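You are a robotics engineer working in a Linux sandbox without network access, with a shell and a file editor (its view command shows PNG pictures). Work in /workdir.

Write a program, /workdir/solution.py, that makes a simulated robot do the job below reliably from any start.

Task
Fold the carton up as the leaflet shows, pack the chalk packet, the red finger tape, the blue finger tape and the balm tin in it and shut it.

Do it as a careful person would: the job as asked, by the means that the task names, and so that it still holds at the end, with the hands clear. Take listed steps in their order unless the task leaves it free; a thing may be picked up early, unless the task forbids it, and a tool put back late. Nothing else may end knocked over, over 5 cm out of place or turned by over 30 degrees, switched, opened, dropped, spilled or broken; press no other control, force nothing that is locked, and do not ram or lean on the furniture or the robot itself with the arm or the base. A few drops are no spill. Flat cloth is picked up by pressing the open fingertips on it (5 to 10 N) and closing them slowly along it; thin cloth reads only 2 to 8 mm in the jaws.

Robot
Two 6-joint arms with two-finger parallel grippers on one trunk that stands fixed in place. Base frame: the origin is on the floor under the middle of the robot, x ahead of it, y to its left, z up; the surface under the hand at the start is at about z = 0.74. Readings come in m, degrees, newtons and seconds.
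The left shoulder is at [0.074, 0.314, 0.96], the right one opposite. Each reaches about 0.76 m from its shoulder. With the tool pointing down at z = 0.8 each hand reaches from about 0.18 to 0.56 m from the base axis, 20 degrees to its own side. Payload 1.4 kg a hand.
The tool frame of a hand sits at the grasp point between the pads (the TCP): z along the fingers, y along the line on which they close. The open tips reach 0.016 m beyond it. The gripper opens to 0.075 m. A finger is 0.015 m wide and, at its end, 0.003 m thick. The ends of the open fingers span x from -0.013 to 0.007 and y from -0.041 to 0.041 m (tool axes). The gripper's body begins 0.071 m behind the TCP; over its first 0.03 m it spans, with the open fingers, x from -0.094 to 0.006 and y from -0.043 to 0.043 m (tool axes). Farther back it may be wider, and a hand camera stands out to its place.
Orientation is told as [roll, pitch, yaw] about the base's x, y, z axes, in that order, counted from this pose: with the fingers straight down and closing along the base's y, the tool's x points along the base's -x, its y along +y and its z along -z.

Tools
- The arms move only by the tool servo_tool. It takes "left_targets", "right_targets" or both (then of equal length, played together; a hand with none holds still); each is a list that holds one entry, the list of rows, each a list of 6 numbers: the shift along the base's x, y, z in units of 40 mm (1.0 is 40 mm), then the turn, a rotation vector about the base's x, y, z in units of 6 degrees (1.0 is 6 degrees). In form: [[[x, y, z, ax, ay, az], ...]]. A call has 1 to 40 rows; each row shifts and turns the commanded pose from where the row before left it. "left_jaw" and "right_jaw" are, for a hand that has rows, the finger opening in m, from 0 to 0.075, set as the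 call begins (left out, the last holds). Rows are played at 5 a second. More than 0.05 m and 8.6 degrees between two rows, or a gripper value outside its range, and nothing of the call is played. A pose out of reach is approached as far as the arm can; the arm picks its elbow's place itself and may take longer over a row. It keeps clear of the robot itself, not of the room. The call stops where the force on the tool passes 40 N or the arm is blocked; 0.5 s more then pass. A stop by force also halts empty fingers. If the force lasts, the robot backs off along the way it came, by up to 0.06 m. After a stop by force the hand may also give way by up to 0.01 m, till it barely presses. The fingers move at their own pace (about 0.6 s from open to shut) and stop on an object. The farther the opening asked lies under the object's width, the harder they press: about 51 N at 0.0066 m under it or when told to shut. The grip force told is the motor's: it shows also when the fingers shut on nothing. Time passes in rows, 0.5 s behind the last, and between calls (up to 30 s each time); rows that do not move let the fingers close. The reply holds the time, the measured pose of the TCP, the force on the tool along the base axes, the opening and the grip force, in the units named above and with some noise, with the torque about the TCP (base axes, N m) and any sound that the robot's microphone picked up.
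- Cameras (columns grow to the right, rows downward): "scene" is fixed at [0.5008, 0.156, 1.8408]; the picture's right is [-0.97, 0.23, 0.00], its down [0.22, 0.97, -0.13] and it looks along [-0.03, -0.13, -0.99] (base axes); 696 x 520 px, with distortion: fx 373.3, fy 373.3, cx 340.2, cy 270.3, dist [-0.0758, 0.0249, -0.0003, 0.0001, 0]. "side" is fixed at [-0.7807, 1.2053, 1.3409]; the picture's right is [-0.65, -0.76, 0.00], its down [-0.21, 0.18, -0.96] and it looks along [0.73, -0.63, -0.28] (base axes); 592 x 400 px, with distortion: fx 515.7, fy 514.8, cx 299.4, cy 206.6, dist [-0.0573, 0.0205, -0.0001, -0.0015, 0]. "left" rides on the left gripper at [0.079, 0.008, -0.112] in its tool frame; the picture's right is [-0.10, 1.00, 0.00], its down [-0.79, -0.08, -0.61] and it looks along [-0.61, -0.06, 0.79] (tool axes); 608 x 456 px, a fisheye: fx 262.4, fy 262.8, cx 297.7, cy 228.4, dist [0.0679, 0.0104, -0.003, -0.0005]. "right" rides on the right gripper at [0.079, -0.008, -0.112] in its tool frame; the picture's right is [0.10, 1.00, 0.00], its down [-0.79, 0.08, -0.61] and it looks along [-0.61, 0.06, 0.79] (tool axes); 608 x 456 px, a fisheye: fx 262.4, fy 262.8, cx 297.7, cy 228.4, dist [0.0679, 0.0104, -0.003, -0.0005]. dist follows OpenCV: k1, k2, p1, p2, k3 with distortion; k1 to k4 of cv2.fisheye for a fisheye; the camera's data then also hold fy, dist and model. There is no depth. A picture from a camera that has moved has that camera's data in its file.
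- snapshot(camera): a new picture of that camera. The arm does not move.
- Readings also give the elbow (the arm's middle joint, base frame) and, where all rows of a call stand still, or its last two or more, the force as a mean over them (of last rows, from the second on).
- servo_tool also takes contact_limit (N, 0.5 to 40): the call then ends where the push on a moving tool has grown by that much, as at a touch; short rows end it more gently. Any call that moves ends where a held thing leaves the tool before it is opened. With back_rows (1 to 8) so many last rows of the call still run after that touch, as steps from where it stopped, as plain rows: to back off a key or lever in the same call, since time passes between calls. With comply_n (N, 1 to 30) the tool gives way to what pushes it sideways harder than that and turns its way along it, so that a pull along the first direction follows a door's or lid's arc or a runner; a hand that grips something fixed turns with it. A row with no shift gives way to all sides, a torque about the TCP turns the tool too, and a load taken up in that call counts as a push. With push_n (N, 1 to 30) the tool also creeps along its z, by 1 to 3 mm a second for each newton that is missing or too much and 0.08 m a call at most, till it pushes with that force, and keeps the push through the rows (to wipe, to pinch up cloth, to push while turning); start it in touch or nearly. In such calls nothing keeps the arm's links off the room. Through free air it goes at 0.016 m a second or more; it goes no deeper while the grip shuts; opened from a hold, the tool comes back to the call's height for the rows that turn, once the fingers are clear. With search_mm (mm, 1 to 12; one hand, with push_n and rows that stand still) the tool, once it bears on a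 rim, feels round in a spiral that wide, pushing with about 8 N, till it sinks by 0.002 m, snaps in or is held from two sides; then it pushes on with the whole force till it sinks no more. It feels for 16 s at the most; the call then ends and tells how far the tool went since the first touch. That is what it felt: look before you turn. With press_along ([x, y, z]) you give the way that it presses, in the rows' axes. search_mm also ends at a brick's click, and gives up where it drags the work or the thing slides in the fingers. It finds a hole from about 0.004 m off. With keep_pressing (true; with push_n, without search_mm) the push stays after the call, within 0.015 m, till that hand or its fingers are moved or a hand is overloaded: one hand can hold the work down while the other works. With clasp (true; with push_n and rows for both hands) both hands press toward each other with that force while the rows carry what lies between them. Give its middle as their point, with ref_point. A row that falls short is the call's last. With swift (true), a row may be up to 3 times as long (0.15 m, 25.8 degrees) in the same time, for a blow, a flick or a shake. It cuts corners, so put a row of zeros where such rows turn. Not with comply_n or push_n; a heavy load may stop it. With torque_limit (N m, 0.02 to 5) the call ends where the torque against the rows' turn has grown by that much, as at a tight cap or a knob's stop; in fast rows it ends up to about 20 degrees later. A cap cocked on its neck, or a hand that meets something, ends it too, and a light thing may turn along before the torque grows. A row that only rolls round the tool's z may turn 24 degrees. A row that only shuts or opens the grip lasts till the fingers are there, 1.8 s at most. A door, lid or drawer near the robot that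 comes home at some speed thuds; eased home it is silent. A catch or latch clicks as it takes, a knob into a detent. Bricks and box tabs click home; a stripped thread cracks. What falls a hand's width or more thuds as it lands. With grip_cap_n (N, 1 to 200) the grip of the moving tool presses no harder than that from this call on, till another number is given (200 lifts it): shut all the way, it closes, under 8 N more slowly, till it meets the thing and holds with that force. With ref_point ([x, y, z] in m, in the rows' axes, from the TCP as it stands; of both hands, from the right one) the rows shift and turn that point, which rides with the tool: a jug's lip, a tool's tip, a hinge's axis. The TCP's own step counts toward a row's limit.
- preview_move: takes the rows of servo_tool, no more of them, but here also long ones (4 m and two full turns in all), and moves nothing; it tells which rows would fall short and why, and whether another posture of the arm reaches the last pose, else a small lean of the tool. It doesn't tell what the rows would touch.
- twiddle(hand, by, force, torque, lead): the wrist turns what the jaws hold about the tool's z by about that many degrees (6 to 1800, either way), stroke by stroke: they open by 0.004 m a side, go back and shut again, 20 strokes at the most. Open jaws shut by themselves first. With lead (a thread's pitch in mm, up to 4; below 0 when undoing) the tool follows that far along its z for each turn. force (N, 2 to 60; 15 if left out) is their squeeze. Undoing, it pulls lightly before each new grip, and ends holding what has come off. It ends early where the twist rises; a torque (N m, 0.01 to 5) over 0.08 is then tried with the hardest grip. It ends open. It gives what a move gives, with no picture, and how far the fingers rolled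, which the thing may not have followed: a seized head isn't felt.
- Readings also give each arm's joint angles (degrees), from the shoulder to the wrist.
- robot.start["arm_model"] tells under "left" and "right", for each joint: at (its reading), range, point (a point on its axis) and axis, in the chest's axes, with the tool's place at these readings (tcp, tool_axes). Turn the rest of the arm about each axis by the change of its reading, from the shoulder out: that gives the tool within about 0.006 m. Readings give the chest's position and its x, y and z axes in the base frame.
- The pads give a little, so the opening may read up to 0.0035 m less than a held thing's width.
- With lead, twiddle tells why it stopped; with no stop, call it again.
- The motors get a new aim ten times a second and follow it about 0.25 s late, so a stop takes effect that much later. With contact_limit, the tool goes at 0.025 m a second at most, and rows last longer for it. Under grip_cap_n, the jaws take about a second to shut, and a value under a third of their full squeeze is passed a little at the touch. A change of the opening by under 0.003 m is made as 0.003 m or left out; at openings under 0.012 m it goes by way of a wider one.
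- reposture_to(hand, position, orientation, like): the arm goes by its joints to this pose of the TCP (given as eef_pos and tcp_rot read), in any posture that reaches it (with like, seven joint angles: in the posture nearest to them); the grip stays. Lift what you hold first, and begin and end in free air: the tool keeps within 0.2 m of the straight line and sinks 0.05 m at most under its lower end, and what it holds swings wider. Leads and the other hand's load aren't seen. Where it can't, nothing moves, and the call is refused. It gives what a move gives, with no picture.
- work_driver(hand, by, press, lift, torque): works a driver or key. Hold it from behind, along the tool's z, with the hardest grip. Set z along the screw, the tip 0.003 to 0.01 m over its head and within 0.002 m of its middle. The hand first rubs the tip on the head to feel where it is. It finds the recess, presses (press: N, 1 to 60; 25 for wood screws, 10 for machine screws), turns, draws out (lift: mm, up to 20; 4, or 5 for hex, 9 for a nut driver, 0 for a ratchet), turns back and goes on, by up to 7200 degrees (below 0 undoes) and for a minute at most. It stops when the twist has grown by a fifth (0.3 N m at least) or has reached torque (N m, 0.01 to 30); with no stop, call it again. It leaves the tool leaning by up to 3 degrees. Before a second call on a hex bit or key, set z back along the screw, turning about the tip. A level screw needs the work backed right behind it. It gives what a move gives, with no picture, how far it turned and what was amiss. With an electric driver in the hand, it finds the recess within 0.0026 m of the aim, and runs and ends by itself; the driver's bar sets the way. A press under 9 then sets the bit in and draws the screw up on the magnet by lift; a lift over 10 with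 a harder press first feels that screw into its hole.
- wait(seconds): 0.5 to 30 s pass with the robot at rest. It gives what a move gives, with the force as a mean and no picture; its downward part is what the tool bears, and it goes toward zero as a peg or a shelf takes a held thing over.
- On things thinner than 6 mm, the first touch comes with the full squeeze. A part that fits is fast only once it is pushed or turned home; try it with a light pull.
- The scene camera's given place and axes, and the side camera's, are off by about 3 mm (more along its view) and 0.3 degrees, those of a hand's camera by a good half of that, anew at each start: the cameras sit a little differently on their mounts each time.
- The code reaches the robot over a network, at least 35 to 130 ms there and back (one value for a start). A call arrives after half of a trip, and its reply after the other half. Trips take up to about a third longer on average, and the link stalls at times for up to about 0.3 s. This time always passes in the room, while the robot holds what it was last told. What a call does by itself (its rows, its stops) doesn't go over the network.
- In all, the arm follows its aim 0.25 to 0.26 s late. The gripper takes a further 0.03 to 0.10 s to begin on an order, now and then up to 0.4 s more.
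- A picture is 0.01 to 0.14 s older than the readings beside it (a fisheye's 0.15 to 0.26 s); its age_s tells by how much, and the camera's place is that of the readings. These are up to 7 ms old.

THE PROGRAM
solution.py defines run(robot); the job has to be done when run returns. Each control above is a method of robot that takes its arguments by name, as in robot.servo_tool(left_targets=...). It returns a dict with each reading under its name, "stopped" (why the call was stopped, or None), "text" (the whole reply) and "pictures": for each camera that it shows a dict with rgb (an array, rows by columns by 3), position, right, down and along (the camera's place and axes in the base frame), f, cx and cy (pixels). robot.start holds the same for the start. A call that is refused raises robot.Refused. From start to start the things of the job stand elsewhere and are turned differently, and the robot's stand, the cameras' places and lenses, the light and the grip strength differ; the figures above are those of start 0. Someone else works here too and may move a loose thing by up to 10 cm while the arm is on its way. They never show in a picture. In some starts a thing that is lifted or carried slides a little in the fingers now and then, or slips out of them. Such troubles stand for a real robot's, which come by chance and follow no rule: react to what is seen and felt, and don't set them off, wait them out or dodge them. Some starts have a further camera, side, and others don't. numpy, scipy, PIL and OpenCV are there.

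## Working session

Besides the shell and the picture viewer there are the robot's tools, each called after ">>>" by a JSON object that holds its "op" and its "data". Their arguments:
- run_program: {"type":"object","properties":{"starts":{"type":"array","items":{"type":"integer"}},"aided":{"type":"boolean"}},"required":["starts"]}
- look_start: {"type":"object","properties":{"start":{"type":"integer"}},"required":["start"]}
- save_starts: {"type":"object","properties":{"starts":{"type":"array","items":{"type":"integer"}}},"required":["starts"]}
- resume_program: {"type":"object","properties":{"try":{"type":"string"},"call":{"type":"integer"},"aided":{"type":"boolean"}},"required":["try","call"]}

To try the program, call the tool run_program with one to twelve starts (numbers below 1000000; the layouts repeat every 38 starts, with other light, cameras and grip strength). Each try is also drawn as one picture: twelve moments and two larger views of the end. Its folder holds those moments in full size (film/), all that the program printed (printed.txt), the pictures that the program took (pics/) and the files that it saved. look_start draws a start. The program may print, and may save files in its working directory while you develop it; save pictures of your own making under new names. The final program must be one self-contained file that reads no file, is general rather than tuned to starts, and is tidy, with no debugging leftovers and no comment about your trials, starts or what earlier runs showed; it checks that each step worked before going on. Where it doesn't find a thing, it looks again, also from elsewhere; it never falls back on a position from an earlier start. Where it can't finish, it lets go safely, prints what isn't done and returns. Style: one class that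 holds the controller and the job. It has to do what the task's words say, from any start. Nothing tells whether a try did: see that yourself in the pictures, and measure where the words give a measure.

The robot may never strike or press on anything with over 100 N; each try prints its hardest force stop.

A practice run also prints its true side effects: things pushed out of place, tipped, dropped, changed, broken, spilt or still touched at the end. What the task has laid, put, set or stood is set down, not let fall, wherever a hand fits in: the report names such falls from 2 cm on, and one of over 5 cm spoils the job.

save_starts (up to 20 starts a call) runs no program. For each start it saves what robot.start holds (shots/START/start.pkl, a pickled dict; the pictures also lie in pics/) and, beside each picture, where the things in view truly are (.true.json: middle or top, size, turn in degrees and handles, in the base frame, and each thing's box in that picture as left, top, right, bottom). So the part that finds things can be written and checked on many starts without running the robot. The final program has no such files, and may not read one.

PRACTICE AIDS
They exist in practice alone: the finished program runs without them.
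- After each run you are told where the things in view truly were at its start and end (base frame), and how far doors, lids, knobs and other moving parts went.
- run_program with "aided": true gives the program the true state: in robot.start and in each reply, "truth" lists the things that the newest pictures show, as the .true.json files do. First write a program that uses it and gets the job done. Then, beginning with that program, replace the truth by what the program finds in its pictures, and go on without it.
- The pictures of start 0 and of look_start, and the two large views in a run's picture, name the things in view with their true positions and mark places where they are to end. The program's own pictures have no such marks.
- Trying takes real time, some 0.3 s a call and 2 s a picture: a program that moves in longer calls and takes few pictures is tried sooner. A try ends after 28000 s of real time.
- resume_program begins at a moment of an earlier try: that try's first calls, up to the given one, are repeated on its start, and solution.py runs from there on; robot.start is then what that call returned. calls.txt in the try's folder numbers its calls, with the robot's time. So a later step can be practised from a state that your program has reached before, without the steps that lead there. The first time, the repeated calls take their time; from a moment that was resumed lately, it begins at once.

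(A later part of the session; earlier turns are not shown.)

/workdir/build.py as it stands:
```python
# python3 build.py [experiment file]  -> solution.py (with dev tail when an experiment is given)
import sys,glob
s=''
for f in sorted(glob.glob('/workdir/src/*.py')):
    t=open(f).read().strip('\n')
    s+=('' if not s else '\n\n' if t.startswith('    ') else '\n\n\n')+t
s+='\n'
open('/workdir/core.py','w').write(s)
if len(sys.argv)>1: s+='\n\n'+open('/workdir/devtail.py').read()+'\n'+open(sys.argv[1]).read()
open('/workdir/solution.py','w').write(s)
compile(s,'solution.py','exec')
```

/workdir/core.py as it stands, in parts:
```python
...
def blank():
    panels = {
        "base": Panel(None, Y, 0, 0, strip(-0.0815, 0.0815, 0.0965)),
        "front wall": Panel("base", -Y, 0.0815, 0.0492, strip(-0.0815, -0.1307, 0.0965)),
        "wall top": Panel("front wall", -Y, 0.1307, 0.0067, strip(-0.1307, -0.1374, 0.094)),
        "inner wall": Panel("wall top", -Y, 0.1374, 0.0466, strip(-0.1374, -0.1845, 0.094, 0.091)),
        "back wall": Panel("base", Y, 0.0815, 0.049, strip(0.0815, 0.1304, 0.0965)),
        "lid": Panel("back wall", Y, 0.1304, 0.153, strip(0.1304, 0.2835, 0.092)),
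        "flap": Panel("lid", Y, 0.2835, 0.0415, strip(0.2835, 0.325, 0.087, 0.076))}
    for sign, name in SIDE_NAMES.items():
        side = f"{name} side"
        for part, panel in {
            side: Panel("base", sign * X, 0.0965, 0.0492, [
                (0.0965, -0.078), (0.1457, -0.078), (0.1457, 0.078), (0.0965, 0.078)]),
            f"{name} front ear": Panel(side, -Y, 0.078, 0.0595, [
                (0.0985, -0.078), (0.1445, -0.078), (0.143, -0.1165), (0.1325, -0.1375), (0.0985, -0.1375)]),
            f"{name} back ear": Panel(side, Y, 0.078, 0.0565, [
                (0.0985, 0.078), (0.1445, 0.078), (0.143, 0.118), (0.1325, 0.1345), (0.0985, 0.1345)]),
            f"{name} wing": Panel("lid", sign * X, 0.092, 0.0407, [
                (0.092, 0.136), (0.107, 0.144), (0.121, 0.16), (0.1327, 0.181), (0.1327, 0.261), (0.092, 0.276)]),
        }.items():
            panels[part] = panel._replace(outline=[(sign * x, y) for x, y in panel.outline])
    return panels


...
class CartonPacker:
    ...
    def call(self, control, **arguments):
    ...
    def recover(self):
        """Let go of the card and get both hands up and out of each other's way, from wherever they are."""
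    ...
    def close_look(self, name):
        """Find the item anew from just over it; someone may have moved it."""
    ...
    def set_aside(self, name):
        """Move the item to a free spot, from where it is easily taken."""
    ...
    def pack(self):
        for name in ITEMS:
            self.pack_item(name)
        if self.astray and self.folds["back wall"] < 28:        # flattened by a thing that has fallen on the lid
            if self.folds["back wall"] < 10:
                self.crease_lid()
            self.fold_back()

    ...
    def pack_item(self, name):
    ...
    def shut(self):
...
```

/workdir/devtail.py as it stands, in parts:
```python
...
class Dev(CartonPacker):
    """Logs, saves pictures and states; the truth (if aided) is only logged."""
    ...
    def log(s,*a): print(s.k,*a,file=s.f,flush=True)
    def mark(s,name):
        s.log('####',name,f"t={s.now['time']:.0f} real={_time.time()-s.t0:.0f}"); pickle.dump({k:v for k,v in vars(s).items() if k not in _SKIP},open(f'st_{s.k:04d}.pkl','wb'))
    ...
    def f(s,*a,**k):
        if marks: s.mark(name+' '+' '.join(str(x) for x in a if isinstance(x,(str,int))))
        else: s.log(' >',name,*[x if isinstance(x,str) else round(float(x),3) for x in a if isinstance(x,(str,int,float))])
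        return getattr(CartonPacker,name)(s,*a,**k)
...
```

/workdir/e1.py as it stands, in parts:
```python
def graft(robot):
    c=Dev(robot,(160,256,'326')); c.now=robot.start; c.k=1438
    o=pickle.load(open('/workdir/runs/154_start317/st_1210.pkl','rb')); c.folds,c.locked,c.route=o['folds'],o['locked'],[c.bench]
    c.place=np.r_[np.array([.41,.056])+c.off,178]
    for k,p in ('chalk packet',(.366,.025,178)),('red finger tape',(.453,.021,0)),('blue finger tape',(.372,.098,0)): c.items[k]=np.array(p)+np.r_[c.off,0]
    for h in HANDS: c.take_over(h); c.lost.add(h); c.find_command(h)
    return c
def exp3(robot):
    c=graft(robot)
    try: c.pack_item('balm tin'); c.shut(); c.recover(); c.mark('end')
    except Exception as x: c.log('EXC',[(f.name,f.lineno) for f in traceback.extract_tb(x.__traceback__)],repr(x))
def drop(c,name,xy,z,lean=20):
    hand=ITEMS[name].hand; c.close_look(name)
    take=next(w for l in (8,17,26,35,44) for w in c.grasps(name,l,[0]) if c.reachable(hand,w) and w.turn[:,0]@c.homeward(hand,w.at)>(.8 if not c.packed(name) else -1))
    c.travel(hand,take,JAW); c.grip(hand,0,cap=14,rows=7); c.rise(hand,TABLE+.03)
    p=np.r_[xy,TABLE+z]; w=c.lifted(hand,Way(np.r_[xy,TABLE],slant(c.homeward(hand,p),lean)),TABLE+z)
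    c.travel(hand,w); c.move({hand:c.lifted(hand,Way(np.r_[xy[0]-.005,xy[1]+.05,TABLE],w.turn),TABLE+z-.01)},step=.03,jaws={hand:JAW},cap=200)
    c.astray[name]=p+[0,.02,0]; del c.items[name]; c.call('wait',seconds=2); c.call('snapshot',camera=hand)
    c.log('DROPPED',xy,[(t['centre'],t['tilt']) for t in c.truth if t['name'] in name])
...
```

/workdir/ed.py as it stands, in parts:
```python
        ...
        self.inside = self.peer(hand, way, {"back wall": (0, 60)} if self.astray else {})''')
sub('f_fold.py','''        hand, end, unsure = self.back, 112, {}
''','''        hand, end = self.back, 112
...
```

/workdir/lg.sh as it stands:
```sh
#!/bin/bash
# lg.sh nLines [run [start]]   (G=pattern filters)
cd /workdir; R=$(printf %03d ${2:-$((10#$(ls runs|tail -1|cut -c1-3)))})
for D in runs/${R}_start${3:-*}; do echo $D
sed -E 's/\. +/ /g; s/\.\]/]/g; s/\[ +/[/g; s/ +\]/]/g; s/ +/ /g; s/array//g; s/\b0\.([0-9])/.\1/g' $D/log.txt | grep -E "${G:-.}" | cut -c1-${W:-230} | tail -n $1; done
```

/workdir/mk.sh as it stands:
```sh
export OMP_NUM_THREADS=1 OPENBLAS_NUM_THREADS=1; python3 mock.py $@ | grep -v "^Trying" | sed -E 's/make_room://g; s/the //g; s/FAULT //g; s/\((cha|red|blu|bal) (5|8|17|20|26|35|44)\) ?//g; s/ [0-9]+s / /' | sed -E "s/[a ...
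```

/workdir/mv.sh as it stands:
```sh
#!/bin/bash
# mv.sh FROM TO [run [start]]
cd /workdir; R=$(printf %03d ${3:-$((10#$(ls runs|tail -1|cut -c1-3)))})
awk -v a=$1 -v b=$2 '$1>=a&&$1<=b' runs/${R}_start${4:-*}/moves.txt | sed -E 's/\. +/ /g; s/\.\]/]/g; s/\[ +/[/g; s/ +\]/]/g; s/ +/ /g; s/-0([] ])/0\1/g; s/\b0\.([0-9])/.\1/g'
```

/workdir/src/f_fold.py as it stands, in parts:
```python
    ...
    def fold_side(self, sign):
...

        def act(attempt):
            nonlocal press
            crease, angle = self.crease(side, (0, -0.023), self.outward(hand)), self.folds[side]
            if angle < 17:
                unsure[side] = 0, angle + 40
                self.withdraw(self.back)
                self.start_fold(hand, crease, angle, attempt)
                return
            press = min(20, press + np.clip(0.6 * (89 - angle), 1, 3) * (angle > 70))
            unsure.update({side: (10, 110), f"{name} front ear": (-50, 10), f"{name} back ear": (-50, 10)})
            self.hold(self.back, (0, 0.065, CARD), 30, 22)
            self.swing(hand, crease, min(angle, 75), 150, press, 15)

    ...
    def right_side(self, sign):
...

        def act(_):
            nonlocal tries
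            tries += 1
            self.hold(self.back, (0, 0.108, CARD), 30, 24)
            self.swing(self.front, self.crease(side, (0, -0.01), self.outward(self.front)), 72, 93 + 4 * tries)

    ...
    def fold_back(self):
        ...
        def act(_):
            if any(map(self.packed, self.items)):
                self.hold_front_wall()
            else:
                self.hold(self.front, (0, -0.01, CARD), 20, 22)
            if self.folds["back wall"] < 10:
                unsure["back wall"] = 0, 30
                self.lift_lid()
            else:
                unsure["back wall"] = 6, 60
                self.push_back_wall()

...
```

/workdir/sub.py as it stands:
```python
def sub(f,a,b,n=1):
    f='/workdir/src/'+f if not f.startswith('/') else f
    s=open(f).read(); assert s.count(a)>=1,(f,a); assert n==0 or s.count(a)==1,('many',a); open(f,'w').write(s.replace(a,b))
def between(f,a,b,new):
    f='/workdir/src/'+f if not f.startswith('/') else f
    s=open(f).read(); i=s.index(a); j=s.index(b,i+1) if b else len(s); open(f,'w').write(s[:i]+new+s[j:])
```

```bash
cd /workdir; cat >> x_extra.py <<'E'
def exp6(robot):
    c=graft(robot); name='balm tin'
    try:
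        c.close_look(name); c.set_aside(name)
        for xy in (.40,-.17),(.42,-.2),(.44,-.15):
            drop(c,name,xy,.19); c.pack_item(name)
            if c.folds['back wall']<28: break
        c.mark('mend'); c.pack(); c.shut(); c.recover(); c.mark('end')
    except Exception as x: c.log('EXC',[(f.name,f.lineno) for f in traceback.extract_tb(x.__traceback__)],repr(x))
    c.call('snapshot',camera='scene')
E
cat x_extra.py > e1.py; echo "def run(robot): exp6(robot)" >> e1.py; python3 build.py e1.py
```

```text
(no output)
```

>>> {"op": "resume_program", "data": {"try": "157_start326", "call": 1438, "aided": true}}

```text
start 326: the program ran to its end; ended at 1977 s after 423 calls; force stops 0; side effects: kit box roll is still touched; picture: runs/166_start326/film.png
truly, at the start (base frame, m): carton middle [0.446, -0.018, 0.741], turned 168.0 degrees; chalk packet middle [0.375, 0.365, 0.752], turned 114.0 degrees; carton inside top [0.446, -0.02, 0.743], turned 168.0 degrees; finger tape middle [0.585, 0.295, 0.75], turned -139.0 degrees; finger tape middle [0.6, -0.28, 0.75], turned 64.0 degrees; balm tin middle [0.668, -0.381, 0.75], turned -23.0 degrees; carton right front ear middle [0.351, 0.113, 0.741], turned to -0.0 degrees (shut 90.0, open 0.0); carton right side middle [0.328, 0.008, 0.741], turned to 0.0 degrees (shut 90.0, open 0.0); carton lid flap middle [0.381, -0.315, 0.741], turned to 0.0 degrees (shut 90.0, open 0.0); carton front wall middle [0.469, 0.086, 0.741], turned to -0.0 degrees (shut 90.0, open 0.0); carton wall top middle [0.475, 0.113, 0.741], turned to -0.0 degrees (shut 90.0, open 0.0); carton inner wall middle [0.481, 0.14, 0.741], turned to -0.0 degrees (shut 90.0, open 0.0); carton right back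 ear middle [0.305, -0.095, 0.741], turned to 0.0 degrees (shut 90.0, open 0.0); carton right lid wing middle [0.292, -0.2, 0.741], turned to 0.0 degrees (shut 90.0, open 0.0); carton lid middle [0.401, -0.22, 0.741], turned to 0.0 degrees (shut 90.0, open 0.0); carton back wall middle [0.423, -0.122, 0.741], turned to -0.0 degrees (shut 90.0, open 0.0)
truly, at the end (base frame, m): carton middle [0.411, 0.051, 0.741], turned 179.0 degrees; chalk packet middle [0.366, 0.02, 0.755], turned 178.0 degrees; carton inside top [0.411, 0.05, 0.743], turned 179.0 degrees; finger tape middle [0.454, 0.018, 0.753], turned 131.0 degrees; finger tape middle [0.372, 0.094, 0.753], turned 151.0 degrees; balm tin middle [0.446, 0.08, 0.753], turned 41.0 degrees; carton wall top middle [0.413, 0.13, 0.791], turned to 89.8 degrees (shut 90.0, open 0.0); carton front wall middle [0.413, 0.133, 0.766], turned to 89.6 degrees (shut 90.0, open 0.0); carton inner wall middle [0.413, 0.126, 0.766], turned to 89.4 degrees (shut 90.0, open 0.0); carton left side middle [0.508, 0.049, 0.766], turned to 90.1 degrees (shut 90.0, open 0.0); carton right front ear middle [0.346, 0.131, 0.766], turned to 89.6 degrees (shut 90.0, open 0.0); carton lid flap middle [0.405, -0.237, 0.785], turned to 65.7 degrees (shut 90.0, open 0.0); carton left back ear middle [0.479, -0.03, 0.766], turned to 86.3 degrees (shut 90.0, open 0.0); carton right lid wing middle [0.315, -0.154, 0.776], turned to 90.6 degrees (shut 90.0, open 0.0); carton right side middle [0.315, 0.053, 0.766], turned to 90.3 degrees (shut 90.0, open 0.0); carton lid middle [0.407, -0.155, 0.757], turned to -0.9 degrees (shut 90.0, open 0.0)
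truly, parts that move: carton right front ear turns from 90 (shut) to 0 (open) degrees: -0 at the start, -0 to 90 on the way, 89.6 at the end; carton right side turns from 90 (shut) to 0 (open) degrees: 0 at the start, 0 to 90.3 on the way, 90.3 at the end; carton lid flap turns from 90 (shut) to 0 (open) degrees: 0 at the start, 0 to 127.6 on the way, 65.7 at the end; carton front wall turns from 90 (shut) to 0 (open) degrees: -0 at the start, -0 to 90.5 on the way, 89.6 at the end; carton wall top turns from 90 (shut) to 0 (open) degrees: -0 at the start, -0 to 89.8 on the way, 89.8 at the end; carton inner wall turns from 90 (shut) to 0 (open) degrees: -0 at the start, -0 to 89.7 on the way, 89.4 at the end; carton right back ear turns from 90 (shut) to 0 (open) degrees: 0 at the start, 0 to 91.4 on the way, 91.3 at the end; carton right lid wing turns from 90 (shut) to 0 (open) degrees: 0 at the start, 0 to 91 on the way, 90.6 at the end
```

```bash
cd /workdir; cp good_156.py solution.py; ./lg.sh 200 | grep -v " ~ " | tail -n 70
```

```text
1497 DROPPED (.4, -.17) [([.58, -.377, .75], 0)]
1497 #### pack_item balm tin t=1571 real=38
1504 ri [.414 .058] 177.6 q=.85 e=[-1.1 2.5 -.4] bw=33/34
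1504 item balm .00 None [] 
1504 > search balm tin
1504 > look_around balm tin
1513 item balm .00 None [] 
1522 item balm .00 None [] 
1531 item balm .00 None [] 
1548 item balm .83 [.584 -.374 0] [0] e=[-1 3] z=.75 tilt=0
1551 > carry balm tin .025
1572 !! STOP stopped in row 5 (right hand): the arm was blocked; the commanded pose is now the measured one
1579 ri [.416 .057] 177.1 q=.85 e=[1.7 1.3 -.9] bw=34/34
1579 item balm .80 [.459 .093 0] [0] e=[4 2] z=.753 tilt=0
1584 item balm .80 [.455 .093 0] [0] e=[0 2] z=.753 tilt=0
1592 !! STOP stopped in row 6 (right hand): the arm was blocked; the commanded pose is now the measured one
1596 !! STOP stopped in row 12 (right hand): the arm was blocked; the commanded pose is now the measured one
1605 DROPPED (.42, -.2) [([.411, -.194, .753], 179)]
1605 #### pack_item balm tin t=1679 real=116
1612 ri [.414 .059] 177.9 q=.78 e=[-.7 2.7 -.1] bw=0/3
1612 item balm .00 None [] 
1612 > search balm tin
1612 > look_around balm tin
1617 item balm .92 [.417 -.197 0] [2] e=[1 -2] z=.753 tilt=179
1624 item balm .89 [.417 -.195 0] [2] e=[1 -0] z=.753 tilt=179
1629 > carry balm tin .025
1647 !! STOP stopped in row 8 (right hand): the arm was blocked; the commanded pose is now the measured one
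1652 !! STOP stopped in row 5 (right hand): the arm was blocked; the commanded pose is now the measured one
1659 ri [.417 .057] 177.4 q=.82 e=[2.4 1.6 -.6] bw=2/4
1659 item balm .90 [.454 .086 0] [2] e=[5 2] z=.753 tilt=180
1659 #### mend t=1725 real=153
1659 #### pack_item chalk packet t=1725 real=153
1667 le [.414 .054] 177.7 q=.75 e=[-1.1 -2.2 -.3] bw=2/4 f=48/40
1667 item chal .83 [.37 .021 176] [0] e=[-1 -4] z=.755 tilt=0
1667 #### pack_item red finger tape t=1735 real=159
1672 le [.414 .054] 177.7 q=.76 e=[-.8 -1.8 -.3] bw=2/4 f=48/40
1672 item red .96 [.459 .018 0] [0] e=[1 -4] z=.753 tilt=0
1672 #### pack_item blue finger tape t=1737 real=161
1679 ri [.413 .059] 177.7 q=.88 e=[-1.9 3.2 -.3] bw=2/4
1679 item blue .83 [.376 .103 0] [0] e=[-1 4] z=.753 tilt=0
1679 #### pack_item balm tin t=1746 real=166
1684 ri [.414 .059] 177.8 q=.77 e=[-1 3.2 -.2] bw=2/4
1684 item balm .89 [.451 .088 0] [2] e=[2 4] z=.753 tilt=180
1684 #### crease_wing -1 t=1748 real=168
1689 ri [.417 .056] 177.6 q=.74 e=[1.9 -.2 -.4] lw=93/94
1689 #### crease_wing 1 t=1753 real=172
1694 ri [.416 .058] 177.6 q=.68 e=[1.8 2.3 -.4] rw=90/90
1694 #### crease_flap t=1757 real=174
1699 ri [.416 .058] 177.9 q=.88 e=[1.3 2.3 -.1] f=38/40
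1706 > swing right 38.432 140.0
1734 ri [.416 .058] 177.9 q=.78 e=[1.2 2.3 -.1] f=65/66
1734 #### crease_wing 1 86 t=1793 real=215
1739 ri [.416 .059] 177.8 q=.78 e=[1.5 3.3 -.2] rw=89/90
1739 #### crease_wing -1 86 t=1798 real=223
1744 ri [.416 .056] 177.6 q=.72 e=[1 .6 -.4] lw=94/94
1744 #### fold_back t=1802 real=228
1749 ri [.417 .057] 177.5 q=.82 e=[2.2 .7 -.5]
1758 > lift_lid
1775 ri [.417 .055] 177.8 q=.75 e=[1.1 .4 -.2] bw=7
1775 > lift_lid
1792 ri [.416 .055] 177.7 q=.78 e=[1.8 .1 -.3] bw=7
1792 > lift_lid
1809 ri [.417 .055] 178.0 q=.77 e=[1.1 .9 0] bw=6
1809 > lift_lid
1826 ri [.417 .054] 178.4 q=.76 e=[1.8 1.5 -.6] bw=6
1826 > lift_lid
1843 ri [.417 .054] 178.2 q=.76 e=[1.7 1.5 .2] bw=6
1843 > lift_lid
1860 ri [.418 .053] 178.6 q=.81 e=[2.3 1.9 -.4] bw=6
1860 EXC [('exp6', 2208), ('pack', 1899), ('f', 2137), ('fold_back', 1626), ('persist', 509)] Fault('the back wall does not come up')
```

```bash
cd /workdir; ./mv.sh 1750 1775 166; head -3 runs/166_start326/calls.txt | cut -c1-200; tail -2 runs/166_start326/calls.txt | cut -c1-200; G='bw=' ./lg.sh 8 154 | head -12
```

```text
1752 l [4 192 91] err [-4 1.5 -6.3] dr [0 1 0] F [0 1 0] w .0 g 34.9
1754 l [-54 -81 112] err [-.7 2 1.2] dr [1 0 0] F [0 0 0] w .0 g 34.9
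1756 l [-55 -81 58] err [-.2 2.4 -.7] dr [0 0 0] F [0 -1 0] w .0 g 35.5
1758 l [-57 -77 57] err [1.7 -2 3.6] dr [-1 -1 0] F [-1 -3 -21] w .0 g 35.2
1760 r [90 200 66] err [-.2 1.2 -1.4] dr [0 0 -1] F [0 0 1] w 39.9 g .0
1762 r [90 200 20] err [-.1 1.1 -.1] dr [0 0 0] F [0 0 -1] w 39.9 g .1
1763 r [92 202 18] err [-1.6 0 -1.8] dr [0 0 1] F [0 0 0] w 2.6 g 12.5
1765 r [90 138 117] err [-.8 -10.2 3.1] dr [-3 0 0] F [0 3 0] w 2.6 g 9.1
1767 r [90 166 78] err [.8 10.5 .9] dr [2 0 0] F [0 -2 -1] w 2.6 g 9.5
1768 r [87 170 77] err [2.9 6.1 0] dr [1 -1 0] F [0 -1 0] w 39.9 g .0
1770 r [89 147 146] err [1 -.2 -.7] dr [0 0 0] F [0 0 1] w 39.9 g .1
1773 r [71 301 170] err [-1.4 -.6 -.2] dr [0 0 1] F [0 0 0] w 74.9 g .1
1 0.1 s preview_move
2 3.7 s servo_tool
3 4.8 s wait
1860 1976.5 s snapshot
1861 1976.7 s snapshot
runs/154_start317
1591 ~ bw=90 l=64 f=112 
1596 ~ bw=90 l=65 f=111 
1600 ~ bw=90 l=65 f=111 
1605 ~ bw=87 l=76 f=108 
1609 ~ bw=87 l=84 f=106 
1614 ~ bw=87 l=86 f=103 
1617 ~ bw=88 l=95 f=85 lw=96 rw=90 
1640 le [.413 .074] 181.0 q=.89 e=[-.7 -2.6 0] bw=84 l=97/94 rw=98/90
```

```bash
cd /workdir; python3 - <<'E'
from sub import *
sub('f_fold.py','''        def act(_):
            if any(map(self.packed, self.items)):''','''        def act(attempt):
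            if any(map(self.packed, self.items)):''')
sub('f_fold.py','''            if self.folds["back wall"] < 10:
                unsure["back wall"] = 0, 30''','''            if self.folds["back wall"] < (4 if attempt % 2 else 10):
                unsure["back wall"] = 0, 30''')
E
cat >> x_extra.py <<'E'
def exp7(robot):
    c=Dev(robot,(166,1744,'326')); c.now=robot.start
    try: c.fold_back(); c.shut(); c.recover(); c.mark('end')
    except Exception as x: c.log('EXC',[(f.name,f.lineno) for f in traceback.extract_tb(x.__traceback__)],repr(x))
    c.call('snapshot',camera='scene')
E
cat x_extra.py > e1.py; echo "def run(robot): exp7(robot)" >> e1.py; python3 build.py e1.py
```

```text
(no output)
```

>>> {"op": "resume_program", "data": {"try": "166_start326", "call": 1744, "aided": true}}

```text
start 326: the program ran to its end; ended at 2036 s after 261 calls; force stops 0; side effects: kit balm was dropped, not set down; picture: runs/167_start326/film.png
truly, at the start (base frame, m): carton middle [0.446, -0.018, 0.741], turned 168.0 degrees; chalk packet middle [0.375, 0.365, 0.752], turned 114.0 degrees; carton inside top [0.446, -0.02, 0.743], turned 168.0 degrees; finger tape middle [0.585, 0.295, 0.75], turned -139.0 degrees; finger tape middle [0.6, -0.28, 0.75], turned 64.0 degrees; balm tin middle [0.668, -0.381, 0.75], turned -23.0 degrees; carton right front ear middle [0.351, 0.113, 0.741], turned to -0.0 degrees (shut 90.0, open 0.0); carton right side middle [0.328, 0.008, 0.741], turned to 0.0 degrees (shut 90.0, open 0.0); carton lid flap middle [0.381, -0.315, 0.741], turned to 0.0 degrees (shut 90.0, open 0.0); carton front wall middle [0.469, 0.086, 0.741], turned to -0.0 degrees (shut 90.0, open 0.0); carton wall top middle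 [0.475, 0.113, 0.741], turned to -0.0 degrees (shut 90.0, open 0.0); carton inner wall middle [0.481, 0.14, 0.741], turned to -0.0 degrees (shut 90.0, open 0.0); carton right back ear middle [0.305, -0.095, 0.741], turned to 0.0 degrees (shut 90.0, open 0.0); carton right lid wing middle [0.292, -0.2, 0.741], turned to 0.0 degrees (shut 90.0, open 0.0); carton lid middle [0.401, -0.22, 0.741], turned to 0.0 degrees (shut 90.0, open 0.0); carton back wall middle [0.423, -0.122, 0.741], turned to -0.0 degrees (shut 90.0, open 0.0)
truly, at the end (base frame, m): carton middle [0.41, 0.051, 0.741], turned 178.0 degrees; chalk packet middle [0.36, 0.029, 0.755], turned -179.0 degrees; carton wall top middle [0.412, 0.129, 0.791], turned to 90.3 degrees (shut 90.0, open 0.0); carton front wall middle [0.412, 0.133, 0.766], turned to 89.4 degrees (shut 90.0, open 0.0); carton inner wall middle [0.412, 0.126, 0.766], turned to 88.9 degrees (shut 90.0, open 0.0); carton lid flap middle [0.412, 0.121, 0.771], turned to 87.2 degrees (shut 90.0, open 0.0); carton right side middle [0.314, 0.053, 0.766], turned to 90.3 degrees (shut 90.0, open 0.0); carton right lid wing middle [0.318, 0.049, 0.772], turned to 90.1 degrees (shut 90.0, open 0.0); carton lid middle [0.41, 0.044, 0.791], turned to 92.4 degrees (shut 90.0, open 0.0); carton right back ear middle [0.339, -0.026, 0.766], turned to 89.4 degrees (shut 90.0, open 0.0); carton back wall middle [0.408, -0.032, 0.766], turned to 87.4 degrees (shut 90.0, open 0.0); carton left side middle [0.506, 0.048, 0.766], turned to 90.1 degrees (shut 90.0, open 0.0); wrist wrap pack middle [0.72, 0.35, 0.79], turned -90.0 degrees
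truly, parts that move: carton right front ear turns from 90 (shut) to 0 (open) degrees: -0 at the start, -0 to 89.6 on the way, 89.6 at the end; carton right side turns from 90 (shut) to 0 (open) degrees: 0 at the start, 0 to 90.3 on the way, 90.3 at the end; carton lid flap turns from 90 (shut) to 0 (open) degrees: 0 at the start, 0 to 128.1 on the way, 87.2 at the end; carton front wall turns from 90 (shut) to 0 (open) degrees: -0 at the start, -0 to 90.5 on the way, 89.4 at the end; carton wall top turns from 90 (shut) to 0 (open) degrees: -0 at the start, -0 to 90.3 on the way, 90.3 at the end; carton inner wall turns from 90 (shut) to 0 (open) degrees: -0 at the start, -0 to 89.7 on the way, 88.9 at the end; carton right back ear turns from 90 (shut) to 0 (open) degrees: 0 at the start, 0 to 91.4 on the way, 89.4 at the end; carton right lid wing turns from 90 (shut) to 0 (open) degrees: 0 at the start, 0 to 90.5 on the way, 90.1 at the end
```

```bash
cd /workdir; cp good_156.py solution.py; ./lg.sh 200 | awk '!/ ~ /||NR%5==0' | tail -n 40
```

```text
runs/167_start326
1744 #### fold_back t=1812 real=0
1749 ri [.417 .056] 177.5 q=.81 e=[2.4 -.1 -.5]
1758 > lift_lid
1775 ri [.417 .055] 178.0 q=.79 e=[.9 .9 -0] bw=7/8
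1775 > push_back_wall
1813 ri [.416 .059] 178.1 q=.82 e=[.9 5.1 .1] bw=33/34
1813 #### shut t=1913 real=160
1826 le [.416 .051] 177.9 q=.73 e=[1 -3 -.1]
1826 > close_lid
1856 ~ bw=80 l=4 f=63 lw=94 rw=90 
1871 ~ bw=90 l=45 f=63 lw=94 rw=90 
1886 ~ bw=90 l=60 f=63 lw=94 rw=90 
1901 ~ bw=90 l=60 f=70 lw=94 rw=90 
1916 ~ bw=90 l=60 f=85 lw=94 rw=90 
1931 ~ bw=89 l=62 f=104 lw=94 rw=90 
1946 ~ bw=90 l=63 f=106 lw=94 rw=90 
1960 ~ bw=89 l=72 f=110 lw=94 rw=90 
1975 > press_lid
1989 !! STOP stopped in row 11 (right hand): the arm was blocked; the commanded pose is now the measured one
2000 le [.415 .048] 178.2 q=.86 e=[.5 -3 .2] bw=87/87 l=94/92
2004 #### end t=2036 real=354
```

```bash
cd /workdir; cmp solution.py good_156.py && echo same; python3 build.py; cp solution.py cand_168.py; cp good_156.py solution.py; python3 -m pyflakes cand_168.py 2>&1 | head; awk 'length>130' cand_168.py | wc -l; time ./mk.sh $(seq 0 37) | head -40
```

```text
same
python3.13: No module named pyflakes
2
1: (red 32) 
3: [sides 0.414] 
5: [sides 0.414] (blu 51) 
8: (cha 32) 
11: [sides 0.464] [e_lid 0.459] (blu 38) 
12: pack:stretch r [0.38 0.09 0.84] (bal 38)
13: [sides 0.414] 
14: [sides 0.414] 
15: (blu 32) 
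17: get_bearings:chest l [0.27 0.02 0.96] (blu 32) 
18: (blu 32) 
19: [sides 0.460] [e_lid 0.457] (turn) pack:room l [0.76 0.41 0.82] pack:table -0.007 (bal 48) 
20: get_bearings:chest l [0.23 0.48 1.02] (cha 32) 
22: (bal 32)
25: [_ears 0.380] 
26: (cha 51) 
29: (bal 32)
31: (blu 48) 
32: (cha 48) (bal 38)
33: [sides 0.419] 
34: [sides 0.459] [e_lid 0.440] [e_lid 0.454] 
37: [sides 0.459] [e_lid 0.443] [e_lid 0.455] (blu 32) 
real	6m49.595s
user	12m43.965s
sys	0m28.572s
```

```bash
cd /workdir; sed -n 1436,1482p runs/157_start326/calls.txt | awk '{printf "%s:%s ", $1, substr($4,1,4)}'; echo; grep -n "emptied" -r src
```

```text
1436:serv 1437:wait 1438:snap 1439:prev 1440:prev 1441:serv 1442:prev 1443:serv 1444:prev 1445:serv 1446:wait 1447:snap 1448:prev 1449:prev 1450:prev 1451:serv 1452:prev 1453:serv 1454:prev 1455:serv 1456:serv 1457:prev 1458:serv 1459:prev 1460:serv 1461:prev 1462:serv 1463:repo 1464:prev 1465:serv 1466:prev 1467:serv 1468:serv 1469:prev 1470:repo 1471:prev 1472:serv 1473:wait 1474:snap 1475:prev 1476:prev 1477:serv 1478:prev 1479:serv 1480:prev 1481:serv 1482:wait 
src/c_arm.py:12:            error=np.zeros(len(ARM_ERROR)), droop=np.zeros(6), post=None, emptied=None)
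src/c_arm.py:255:                self.arms[where[2]].emptied = self.place_of(where[2])
src/g_pack.py:127:                self.astray[name] = self.arms[hand].emptied
src/g_pack.py:133:        self.arms[hand].emptied = take.at
```

```bash
cd /workdir; cat >> x_extra.py <<'E'
def exp8(robot):
    c=graft(robot); c.k=1474; c.items.pop('balm tin',None); c.astray['balm tin']=np.array([.54,-.14,.93])
    try: c.pack_item('balm tin'); c.pack(); c.shut(); c.recover(); c.mark('end')
    except Exception as x: c.log('EXC',[(f.name,f.lineno) for f in traceback.extract_tb(x.__traceback__)],repr(x))
    c.call('snapshot',camera='scene')
E
cat x_extra.py > e1.py; echo "def run(robot): exp8(robot)" >> e1.py; python3 build.py e1.py
```

```text
(no output)
```

>>> {"op": "resume_program", "data": {"try": "157_start326", "call": 1474, "aided": true}}

```text
start 326: the program ran to its end; ended at 1644 s after 138 calls; force stops 0; side effects: kit balm was dropped, not set down; balm tin was let fall 14 cm into its place; picture: runs/168_start326/film.png
truly, at the start (base frame, m): carton middle [0.446, -0.018, 0.741], turned 168.0 degrees; chalk packet middle [0.375, 0.365, 0.752], turned 114.0 degrees; carton inside top [0.446, -0.02, 0.743], turned 168.0 degrees; finger tape middle [0.585, 0.295, 0.75], turned -139.0 degrees; finger tape middle [0.6, -0.28, 0.75], turned 64.0 degrees; balm tin middle [0.668, -0.381, 0.75], turned -23.0 degrees; carton right front ear middle [0.351, 0.113, 0.741], turned to -0.0 degrees (shut 90.0, open 0.0); carton right side middle [0.328, 0.008, 0.741], turned to 0.0 degrees (shut 90.0, open 0.0); carton lid flap middle [0.381, -0.315, 0.741], turned to 0.0 degrees (shut 90.0, open 0.0); carton front wall middle [0.469, 0.086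, 0.741], turned to -0.0 degrees (shut 90.0, open 0.0); carton wall top middle [0.475, 0.113, 0.741], turned to -0.0 degrees (shut 90.0, open 0.0); carton inner wall middle [0.481, 0.14, 0.741], turned to -0.0 degrees (shut 90.0, open 0.0); carton right back ear middle [0.305, -0.095, 0.741], turned to 0.0 degrees (shut 90.0, open 0.0); carton right lid wing middle [0.292, -0.2, 0.741], turned to 0.0 degrees (shut 90.0, open 0.0); carton lid middle [0.401, -0.22, 0.741], turned to 0.0 degrees (shut 90.0, open 0.0); carton back wall middle [0.423, -0.122, 0.741], turned to -0.0 degrees (shut 90.0, open 0.0)
truly, at the end (base frame, m): carton middle [0.41, 0.055, 0.741], turned 178.0 degrees; chalk packet middle [0.365, 0.024, 0.755], turned 178.0 degrees; carton inside top [0.41, 0.053, 0.743], turned 178.0 degrees; finger tape middle [0.453, 0.021, 0.753], turned 130.0 degrees; finger tape middle [0.371, 0.098, 0.753], turned 150.0 degrees; balm tin middle [0.458, 0.283, 0.75], turned 29.0 degrees; carton wall top middle [0.413, 0.133, 0.791], turned to 89.5 degrees (shut 90.0, open 0.0); carton front wall middle [0.413, 0.136, 0.766], turned to 89.4 degrees (shut 90.0, open 0.0); carton inner wall middle [0.413, 0.129, 0.766], turned to 89.7 degrees (shut 90.0, open 0.0); carton right front ear middle [0.346, 0.135, 0.766], turned to 89.6 degrees (shut 90.0, open 0.0); carton right side middle [0.314, 0.058, 0.766], turned to 90.3 degrees (shut 90.0, open 0.0); carton left side middle [0.506, 0.051, 0.766], turned to 90.1 degrees (shut 90.0, open 0.0); carton right back ear middle [0.338, -0.021, 0.766], turned to 91.3 degrees (shut 90.0, open 0.0); carton left back ear middle [0.476, -0.028, 0.766], turned to 86.2 degrees (shut 90.0, open 0.0); carton back wall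 middle [0.406, -0.047, 0.755], turned to 34.0 degrees (shut 90.0, open 0.0); carton right lid wing middle [0.312, -0.122, 0.828], turned to 90.5 degrees (shut 90.0, open 0.0)
truly, parts that move: carton right front ear turns from 90 (shut) to 0 (open) degrees: -0 at the start, -0 to 89.6 on the way, 89.6 at the end; carton right side turns from 90 (shut) to 0 (open) degrees: 0 at the start, 0 to 90.3 on the way, 90.3 at the end; carton lid flap turns from 90 (shut) to 0 (open) degrees: 0 at the start, 0 to 49.6 on the way, 49.6 at the end; carton front wall turns from 90 (shut) to 0 (open) degrees: -0 at the start, -0 to 89.4 on the way, 89.4 at the end; carton wall top turns from 90 (shut) to 0 (open) degrees: -0 at the start, -0 to 89.5 on the way, 89.5 at the end; carton inner wall turns from 90 (shut) to 0 (open) degrees: -0 at the start, -0 to 89.7 on the way, 89.7 at the end; carton right back ear turns from 90 (shut) to 0 (open) degrees: 0 at the start, 0 to 91.4 on the way, 91.3 at the end; carton right lid wing turns from 90 (shut) to 0 (open) degrees: 0 at the start, 0 to 90.5 on the way, 90.5 at the end
w back: reposture_to was refused: it found no way there; nothing moved
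The right hand could not draw back: reposture_to was refused: it found no way there; nothing moved
The left hand could not draw back: reposture_to was refused: it found no way there; nothing moved
Trying again: reposture_to was refused: it found no way there; nothing moved
The left hand could not draw back: reposture_to was refused: it found no way there; nothing moved
The right hand could not draw back: reposture_to was refused: it found no way there; nothing moved
The left hand could not draw back: reposture_to was refused: it found no way there; nothing moved
Trying again: reposture_to was refused: it found no way there; nothing moved
The left hand could not draw back: reposture_to was refused: it found no way there; nothing moved
The right hand could not draw back: reposture_to was refused: it found no way there; nothing moved
The left hand could not draw back: reposture_to was refused: it found no way there; nothing moved
Trying again: reposture_to was refused: it found no way there; nothing moved
The left hand could not draw back: reposture_to was refused: it found no way there; nothing moved
The right hand could not draw back: reposture_to was refused: it found no way there; nothing moved
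The left hand could not draw back: reposture_to was refused: it found no way there; nothing moved
Trying again: reposture_to was refused: it found no way there; nothing moved
The left hand could not draw back: reposture_to was refused: it found no way there; nothing moved
The right hand could not draw back: reposture_to was refused: it found no way there; nothing moved
The left hand could not draw back: reposture_to was refused: it found no way there; nothing moved
Trying again: reposture_to was refused: it found no way there; nothing moved
The left hand could not draw back: reposture_to was refused: it found no way there; nothing moved
The right hand could not draw back: reposture_to was refused: it found no way there; nothing moved
The left hand could not draw back: reposture_to was refused: it found no way there; nothing moved
Trying again: reposture_to was refused: it found no way there; nothing moved
The left hand could not draw back: reposture_to was refused: it found no way there; nothing moved
The right hand could not draw back: reposture_to was refused: it found no way there; nothing moved
The left hand could not draw back: reposture_to was refused: it found no way there; nothing moved
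```

```bash
cd /workdir; cp good_156.py solution.py; ./lg.sh 300 | grep -v " ~ " | tail -n 60
```

```text
runs/168_start326
1474 #### pack_item balm tin t=1554 real=1
1479 ri [.415 .057] 177.8 q=.84 e=[-0 2.6 -.2] bw=34/34
1479 item balm .00 None [] 
1479 > search balm tin
1479 > look_around balm tin
1488 item balm .00 None [] 
1497 item balm .00 None [] 
1506 item balm .00 None [] 
1525 item balm .77 [.461 .287 0] [0] e=[-2 4] z=.75 tilt=0
1525 > set_aside balm tin
1525 > draw_near balm tin
1525 !! FAULT OutOfReach('the work is too far for the right hand') [('act', 1944), ('f', 2137), ('set_aside', 1843), ('f', 2137), ('draw_near', 1887), ('choose', 615)] 
1527 !! STOP stopped in row 7 (right hand): the arm was blocked; the commanded pose is now the measured one
1529 !! STOP stopped in row 1 (right hand): the arm was blocked; the commanded pose is now the measured one
1531 !! STOP stopped in row 1 (right hand): the arm was blocked; the commanded pose is now the measured one
1533 !! STOP stopped in row 1 (right hand): the arm was blocked; the commanded pose is now the measured one
1535 !! STOP stopped in row 1 (right hand): the arm was blocked; the commanded pose is now the measured one
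1538 !! FAULT Fault('reposture_to was refused: it found no way there; nothing moved') [('look', 1928), ('look_in', 1952), ('peer', 1155), ('travel', 1105), ('find_command', 777), ('call', 2061), ('call', 660)] 
1541 !! STOP stopped in row 5 (right hand): the arm was blocked; the commanded pose is now the measured one
1547 !! FAULT Fault('reposture_to was refused: it found no way there; nothing moved') [('look', 1928), ('look_in', 1952), ('peer', 1155), ('travel', 1105), ('find_command', 777), ('call', 2061), ('call', 660)] 
1550 !! STOP stopped in row 5 (right hand): the arm was blocked; the commanded pose is now the measured one
1552 !! STOP stopped in row 1 (right hand): the arm was blocked; the commanded pose is now the measured one
1558 !! FAULT Fault('reposture_to was refused: it found no way there; nothing moved') [('look', 1928), ('look_in', 1952), ('peer', 1155), ('travel', 1105), ('find_command', 777), ('call', 2061), ('call', 660)] 
1561 !! STOP stopped in row 5 (right hand): the arm was blocked; the commanded pose is now the measured one
1562 !! STOP stopped in row 1 (right hand): the arm was blocked; the commanded pose is now the measured one
1567 !! FAULT Fault('reposture_to was refused: it found no way there; nothing moved') [('look', 1928), ('look_in', 1952), ('peer', 1155), ('travel', 1105), ('find_command', 777), ('call', 2061), ('call', 660)] 
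1570 !! STOP stopped in row 5 (right hand): the arm was blocked; the commanded pose is now the measured one
1571 !! STOP stopped in row 1 (right hand): the arm was blocked; the commanded pose is now the measured one
1576 !! FAULT Fault('reposture_to was refused: it found no way there; nothing moved') [('look', 1928), ('look_in', 1952), ('peer', 1155), ('travel', 1105), ('find_command', 777), ('call', 2061), ('call', 660)] 
1579 !! STOP stopped in row 5 (right hand): the arm was blocked; the commanded pose is now the measured one
1581 !! STOP stopped in row 1 (right hand): the arm was blocked; the commanded pose is now the measured one
1587 !! FAULT Fault('reposture_to was refused: it found no way there; nothing moved') [('look', 1928), ('look_in', 1952), ('peer', 1155), ('travel', 1105), ('find_command', 777), ('call', 2061), ('call', 660)] 
1590 !! STOP stopped in row 5 (right hand): the arm was blocked; the commanded pose is now the measured one
1595 !! FAULT Fault('reposture_to was refused: it found no way there; nothing moved') [('look', 1928), ('look_in', 1952), ('peer', 1155), ('travel', 1105), ('find_command', 777), ('call', 2061), ('call', 660)] 
1598 !! STOP stopped in row 5 (right hand): the arm was blocked; the commanded pose is now the measured one
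1603 !! FAULT Fault('reposture_to was refused: it found no way there; nothing moved') [('look', 1928), ('look_in', 1952), ('peer', 1155), ('travel', 1105), ('find_command', 777), ('call', 2061), ('call', 660)] 
1606 !! STOP stopped in row 5 (right hand): the arm was blocked; the commanded pose is now the measured one
1609 EXC [('exp8', 2218), ('f', 2137), ('pack_item', 1946), ('persist', 509)] Fault('the balm tin does not get into the carton')
```

```bash
cd /workdir; ./mv.sh 1506 1545 168; grep -A12 -E "^(1524|1527|1529) " runs/168_start326/texts.txt | grep -E "^15|joint|eef_pos" | cut -c1-200; sed -n '/def find_command/,/^    def [a-z_]*(.*:$/p;/def take_over/,/^$/p' src/c_arm.py
```

```text
1508 l [143 -279 191] err [-.2 -.7 1] dr [0 0 0] F [0 0 -1] w 74.9 g .0
1510 r [-115 182 192] err [-.8 -.7 1.7] dr [0 0 0] F [0 0 0] w 74.9 g .1
1512 l [129 -69 188] err [-1.8 1.2 -1.6] dr [0 1 0] F [0 0 1] w 74.9 g .1
1512 r [119 195 190] err [-1.5 -2.5 .3] dr [0 0 -1] F [0 0 0] w 74.9 g .0
1516 l [132 -277 188] err [3 -.3 -2.1] dr [0 -1 0] F [0 0 1] w 74.9 g .0
1516 r [112 397 191] err [-2 4.8 .9] dr [1 1 0] F [0 -1 -1] w 74.9 g .0
1521 r [2 -160 184] err [.4 .9 2] dr [0 0 0] F [0 0 0] w 74.9 g .2
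1523 r [4 -161 94] err [-1.6 1.6 4.4] dr [0 0 0] F [1 1 -1] w 74.9 g .2
1543 r [3 -156 124] err [0 -1.7 -5.7] dr [0 0 0] F [2 3 -4] w 74.9 g .1
1524 wait time: 1600.2
left_eef_pos: [0.2908, 0.3411, 0.9463]
left_joint angles: [-8.9, 0.1, 0.0, 111.9, 66.1, 89.9, -6.4]
right_eef_pos: [0.385, 0.2448, 0.8872]
1527 servo_tool time: 1606.3
left_eef_pos: [0.2911, 0.3408, 0.9467]
left_joint angles: [-8.8, 0.1, 0.0, 111.8, 66.2, 89.9, -6.4]
right_eef_pos: [0.3848, 0.2422, 0.9153]
1529 servo_tool time: 1607.7
left_eef_pos: [0.291, 0.3418, 0.946]
left_joint angles: [-9.1, 0.3, 0.0, 111.8, 66.2, 89.9, -6.5]
right_eef_pos: [0.3851, 0.242, 0.9151]
    def take_over(self, hand):
        """Plan on from where the arm reads, as the robot does after a stop."""
        arm = self.arms[hand]
        arm.goal = arm.command = self.joints(hand)
        arm.heading, arm.force, arm.spot, arm.post = np.zeros(6), np.zeros(3), TIP, None

    def find_command(self, hand):
        """After a stop, tell the robot anew, in free air, which pose the hand is commanded to."""
        tcp, turn = self.chain(hand, self.arms[hand].command)[:2]
        angles = Rotation.from_matrix(turn @ DOWN.T).as_euler("xyz", degrees=True)
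        self.call("reposture_to", hand=hand, position=tcp.tolist(), orientation=angles.tolist(),
                  like=list(self.now[hand + "_joint angles"]))
        self.lost.discard(hand)

    def lead(self, hand, steps, force, most, slack=0.006):
```

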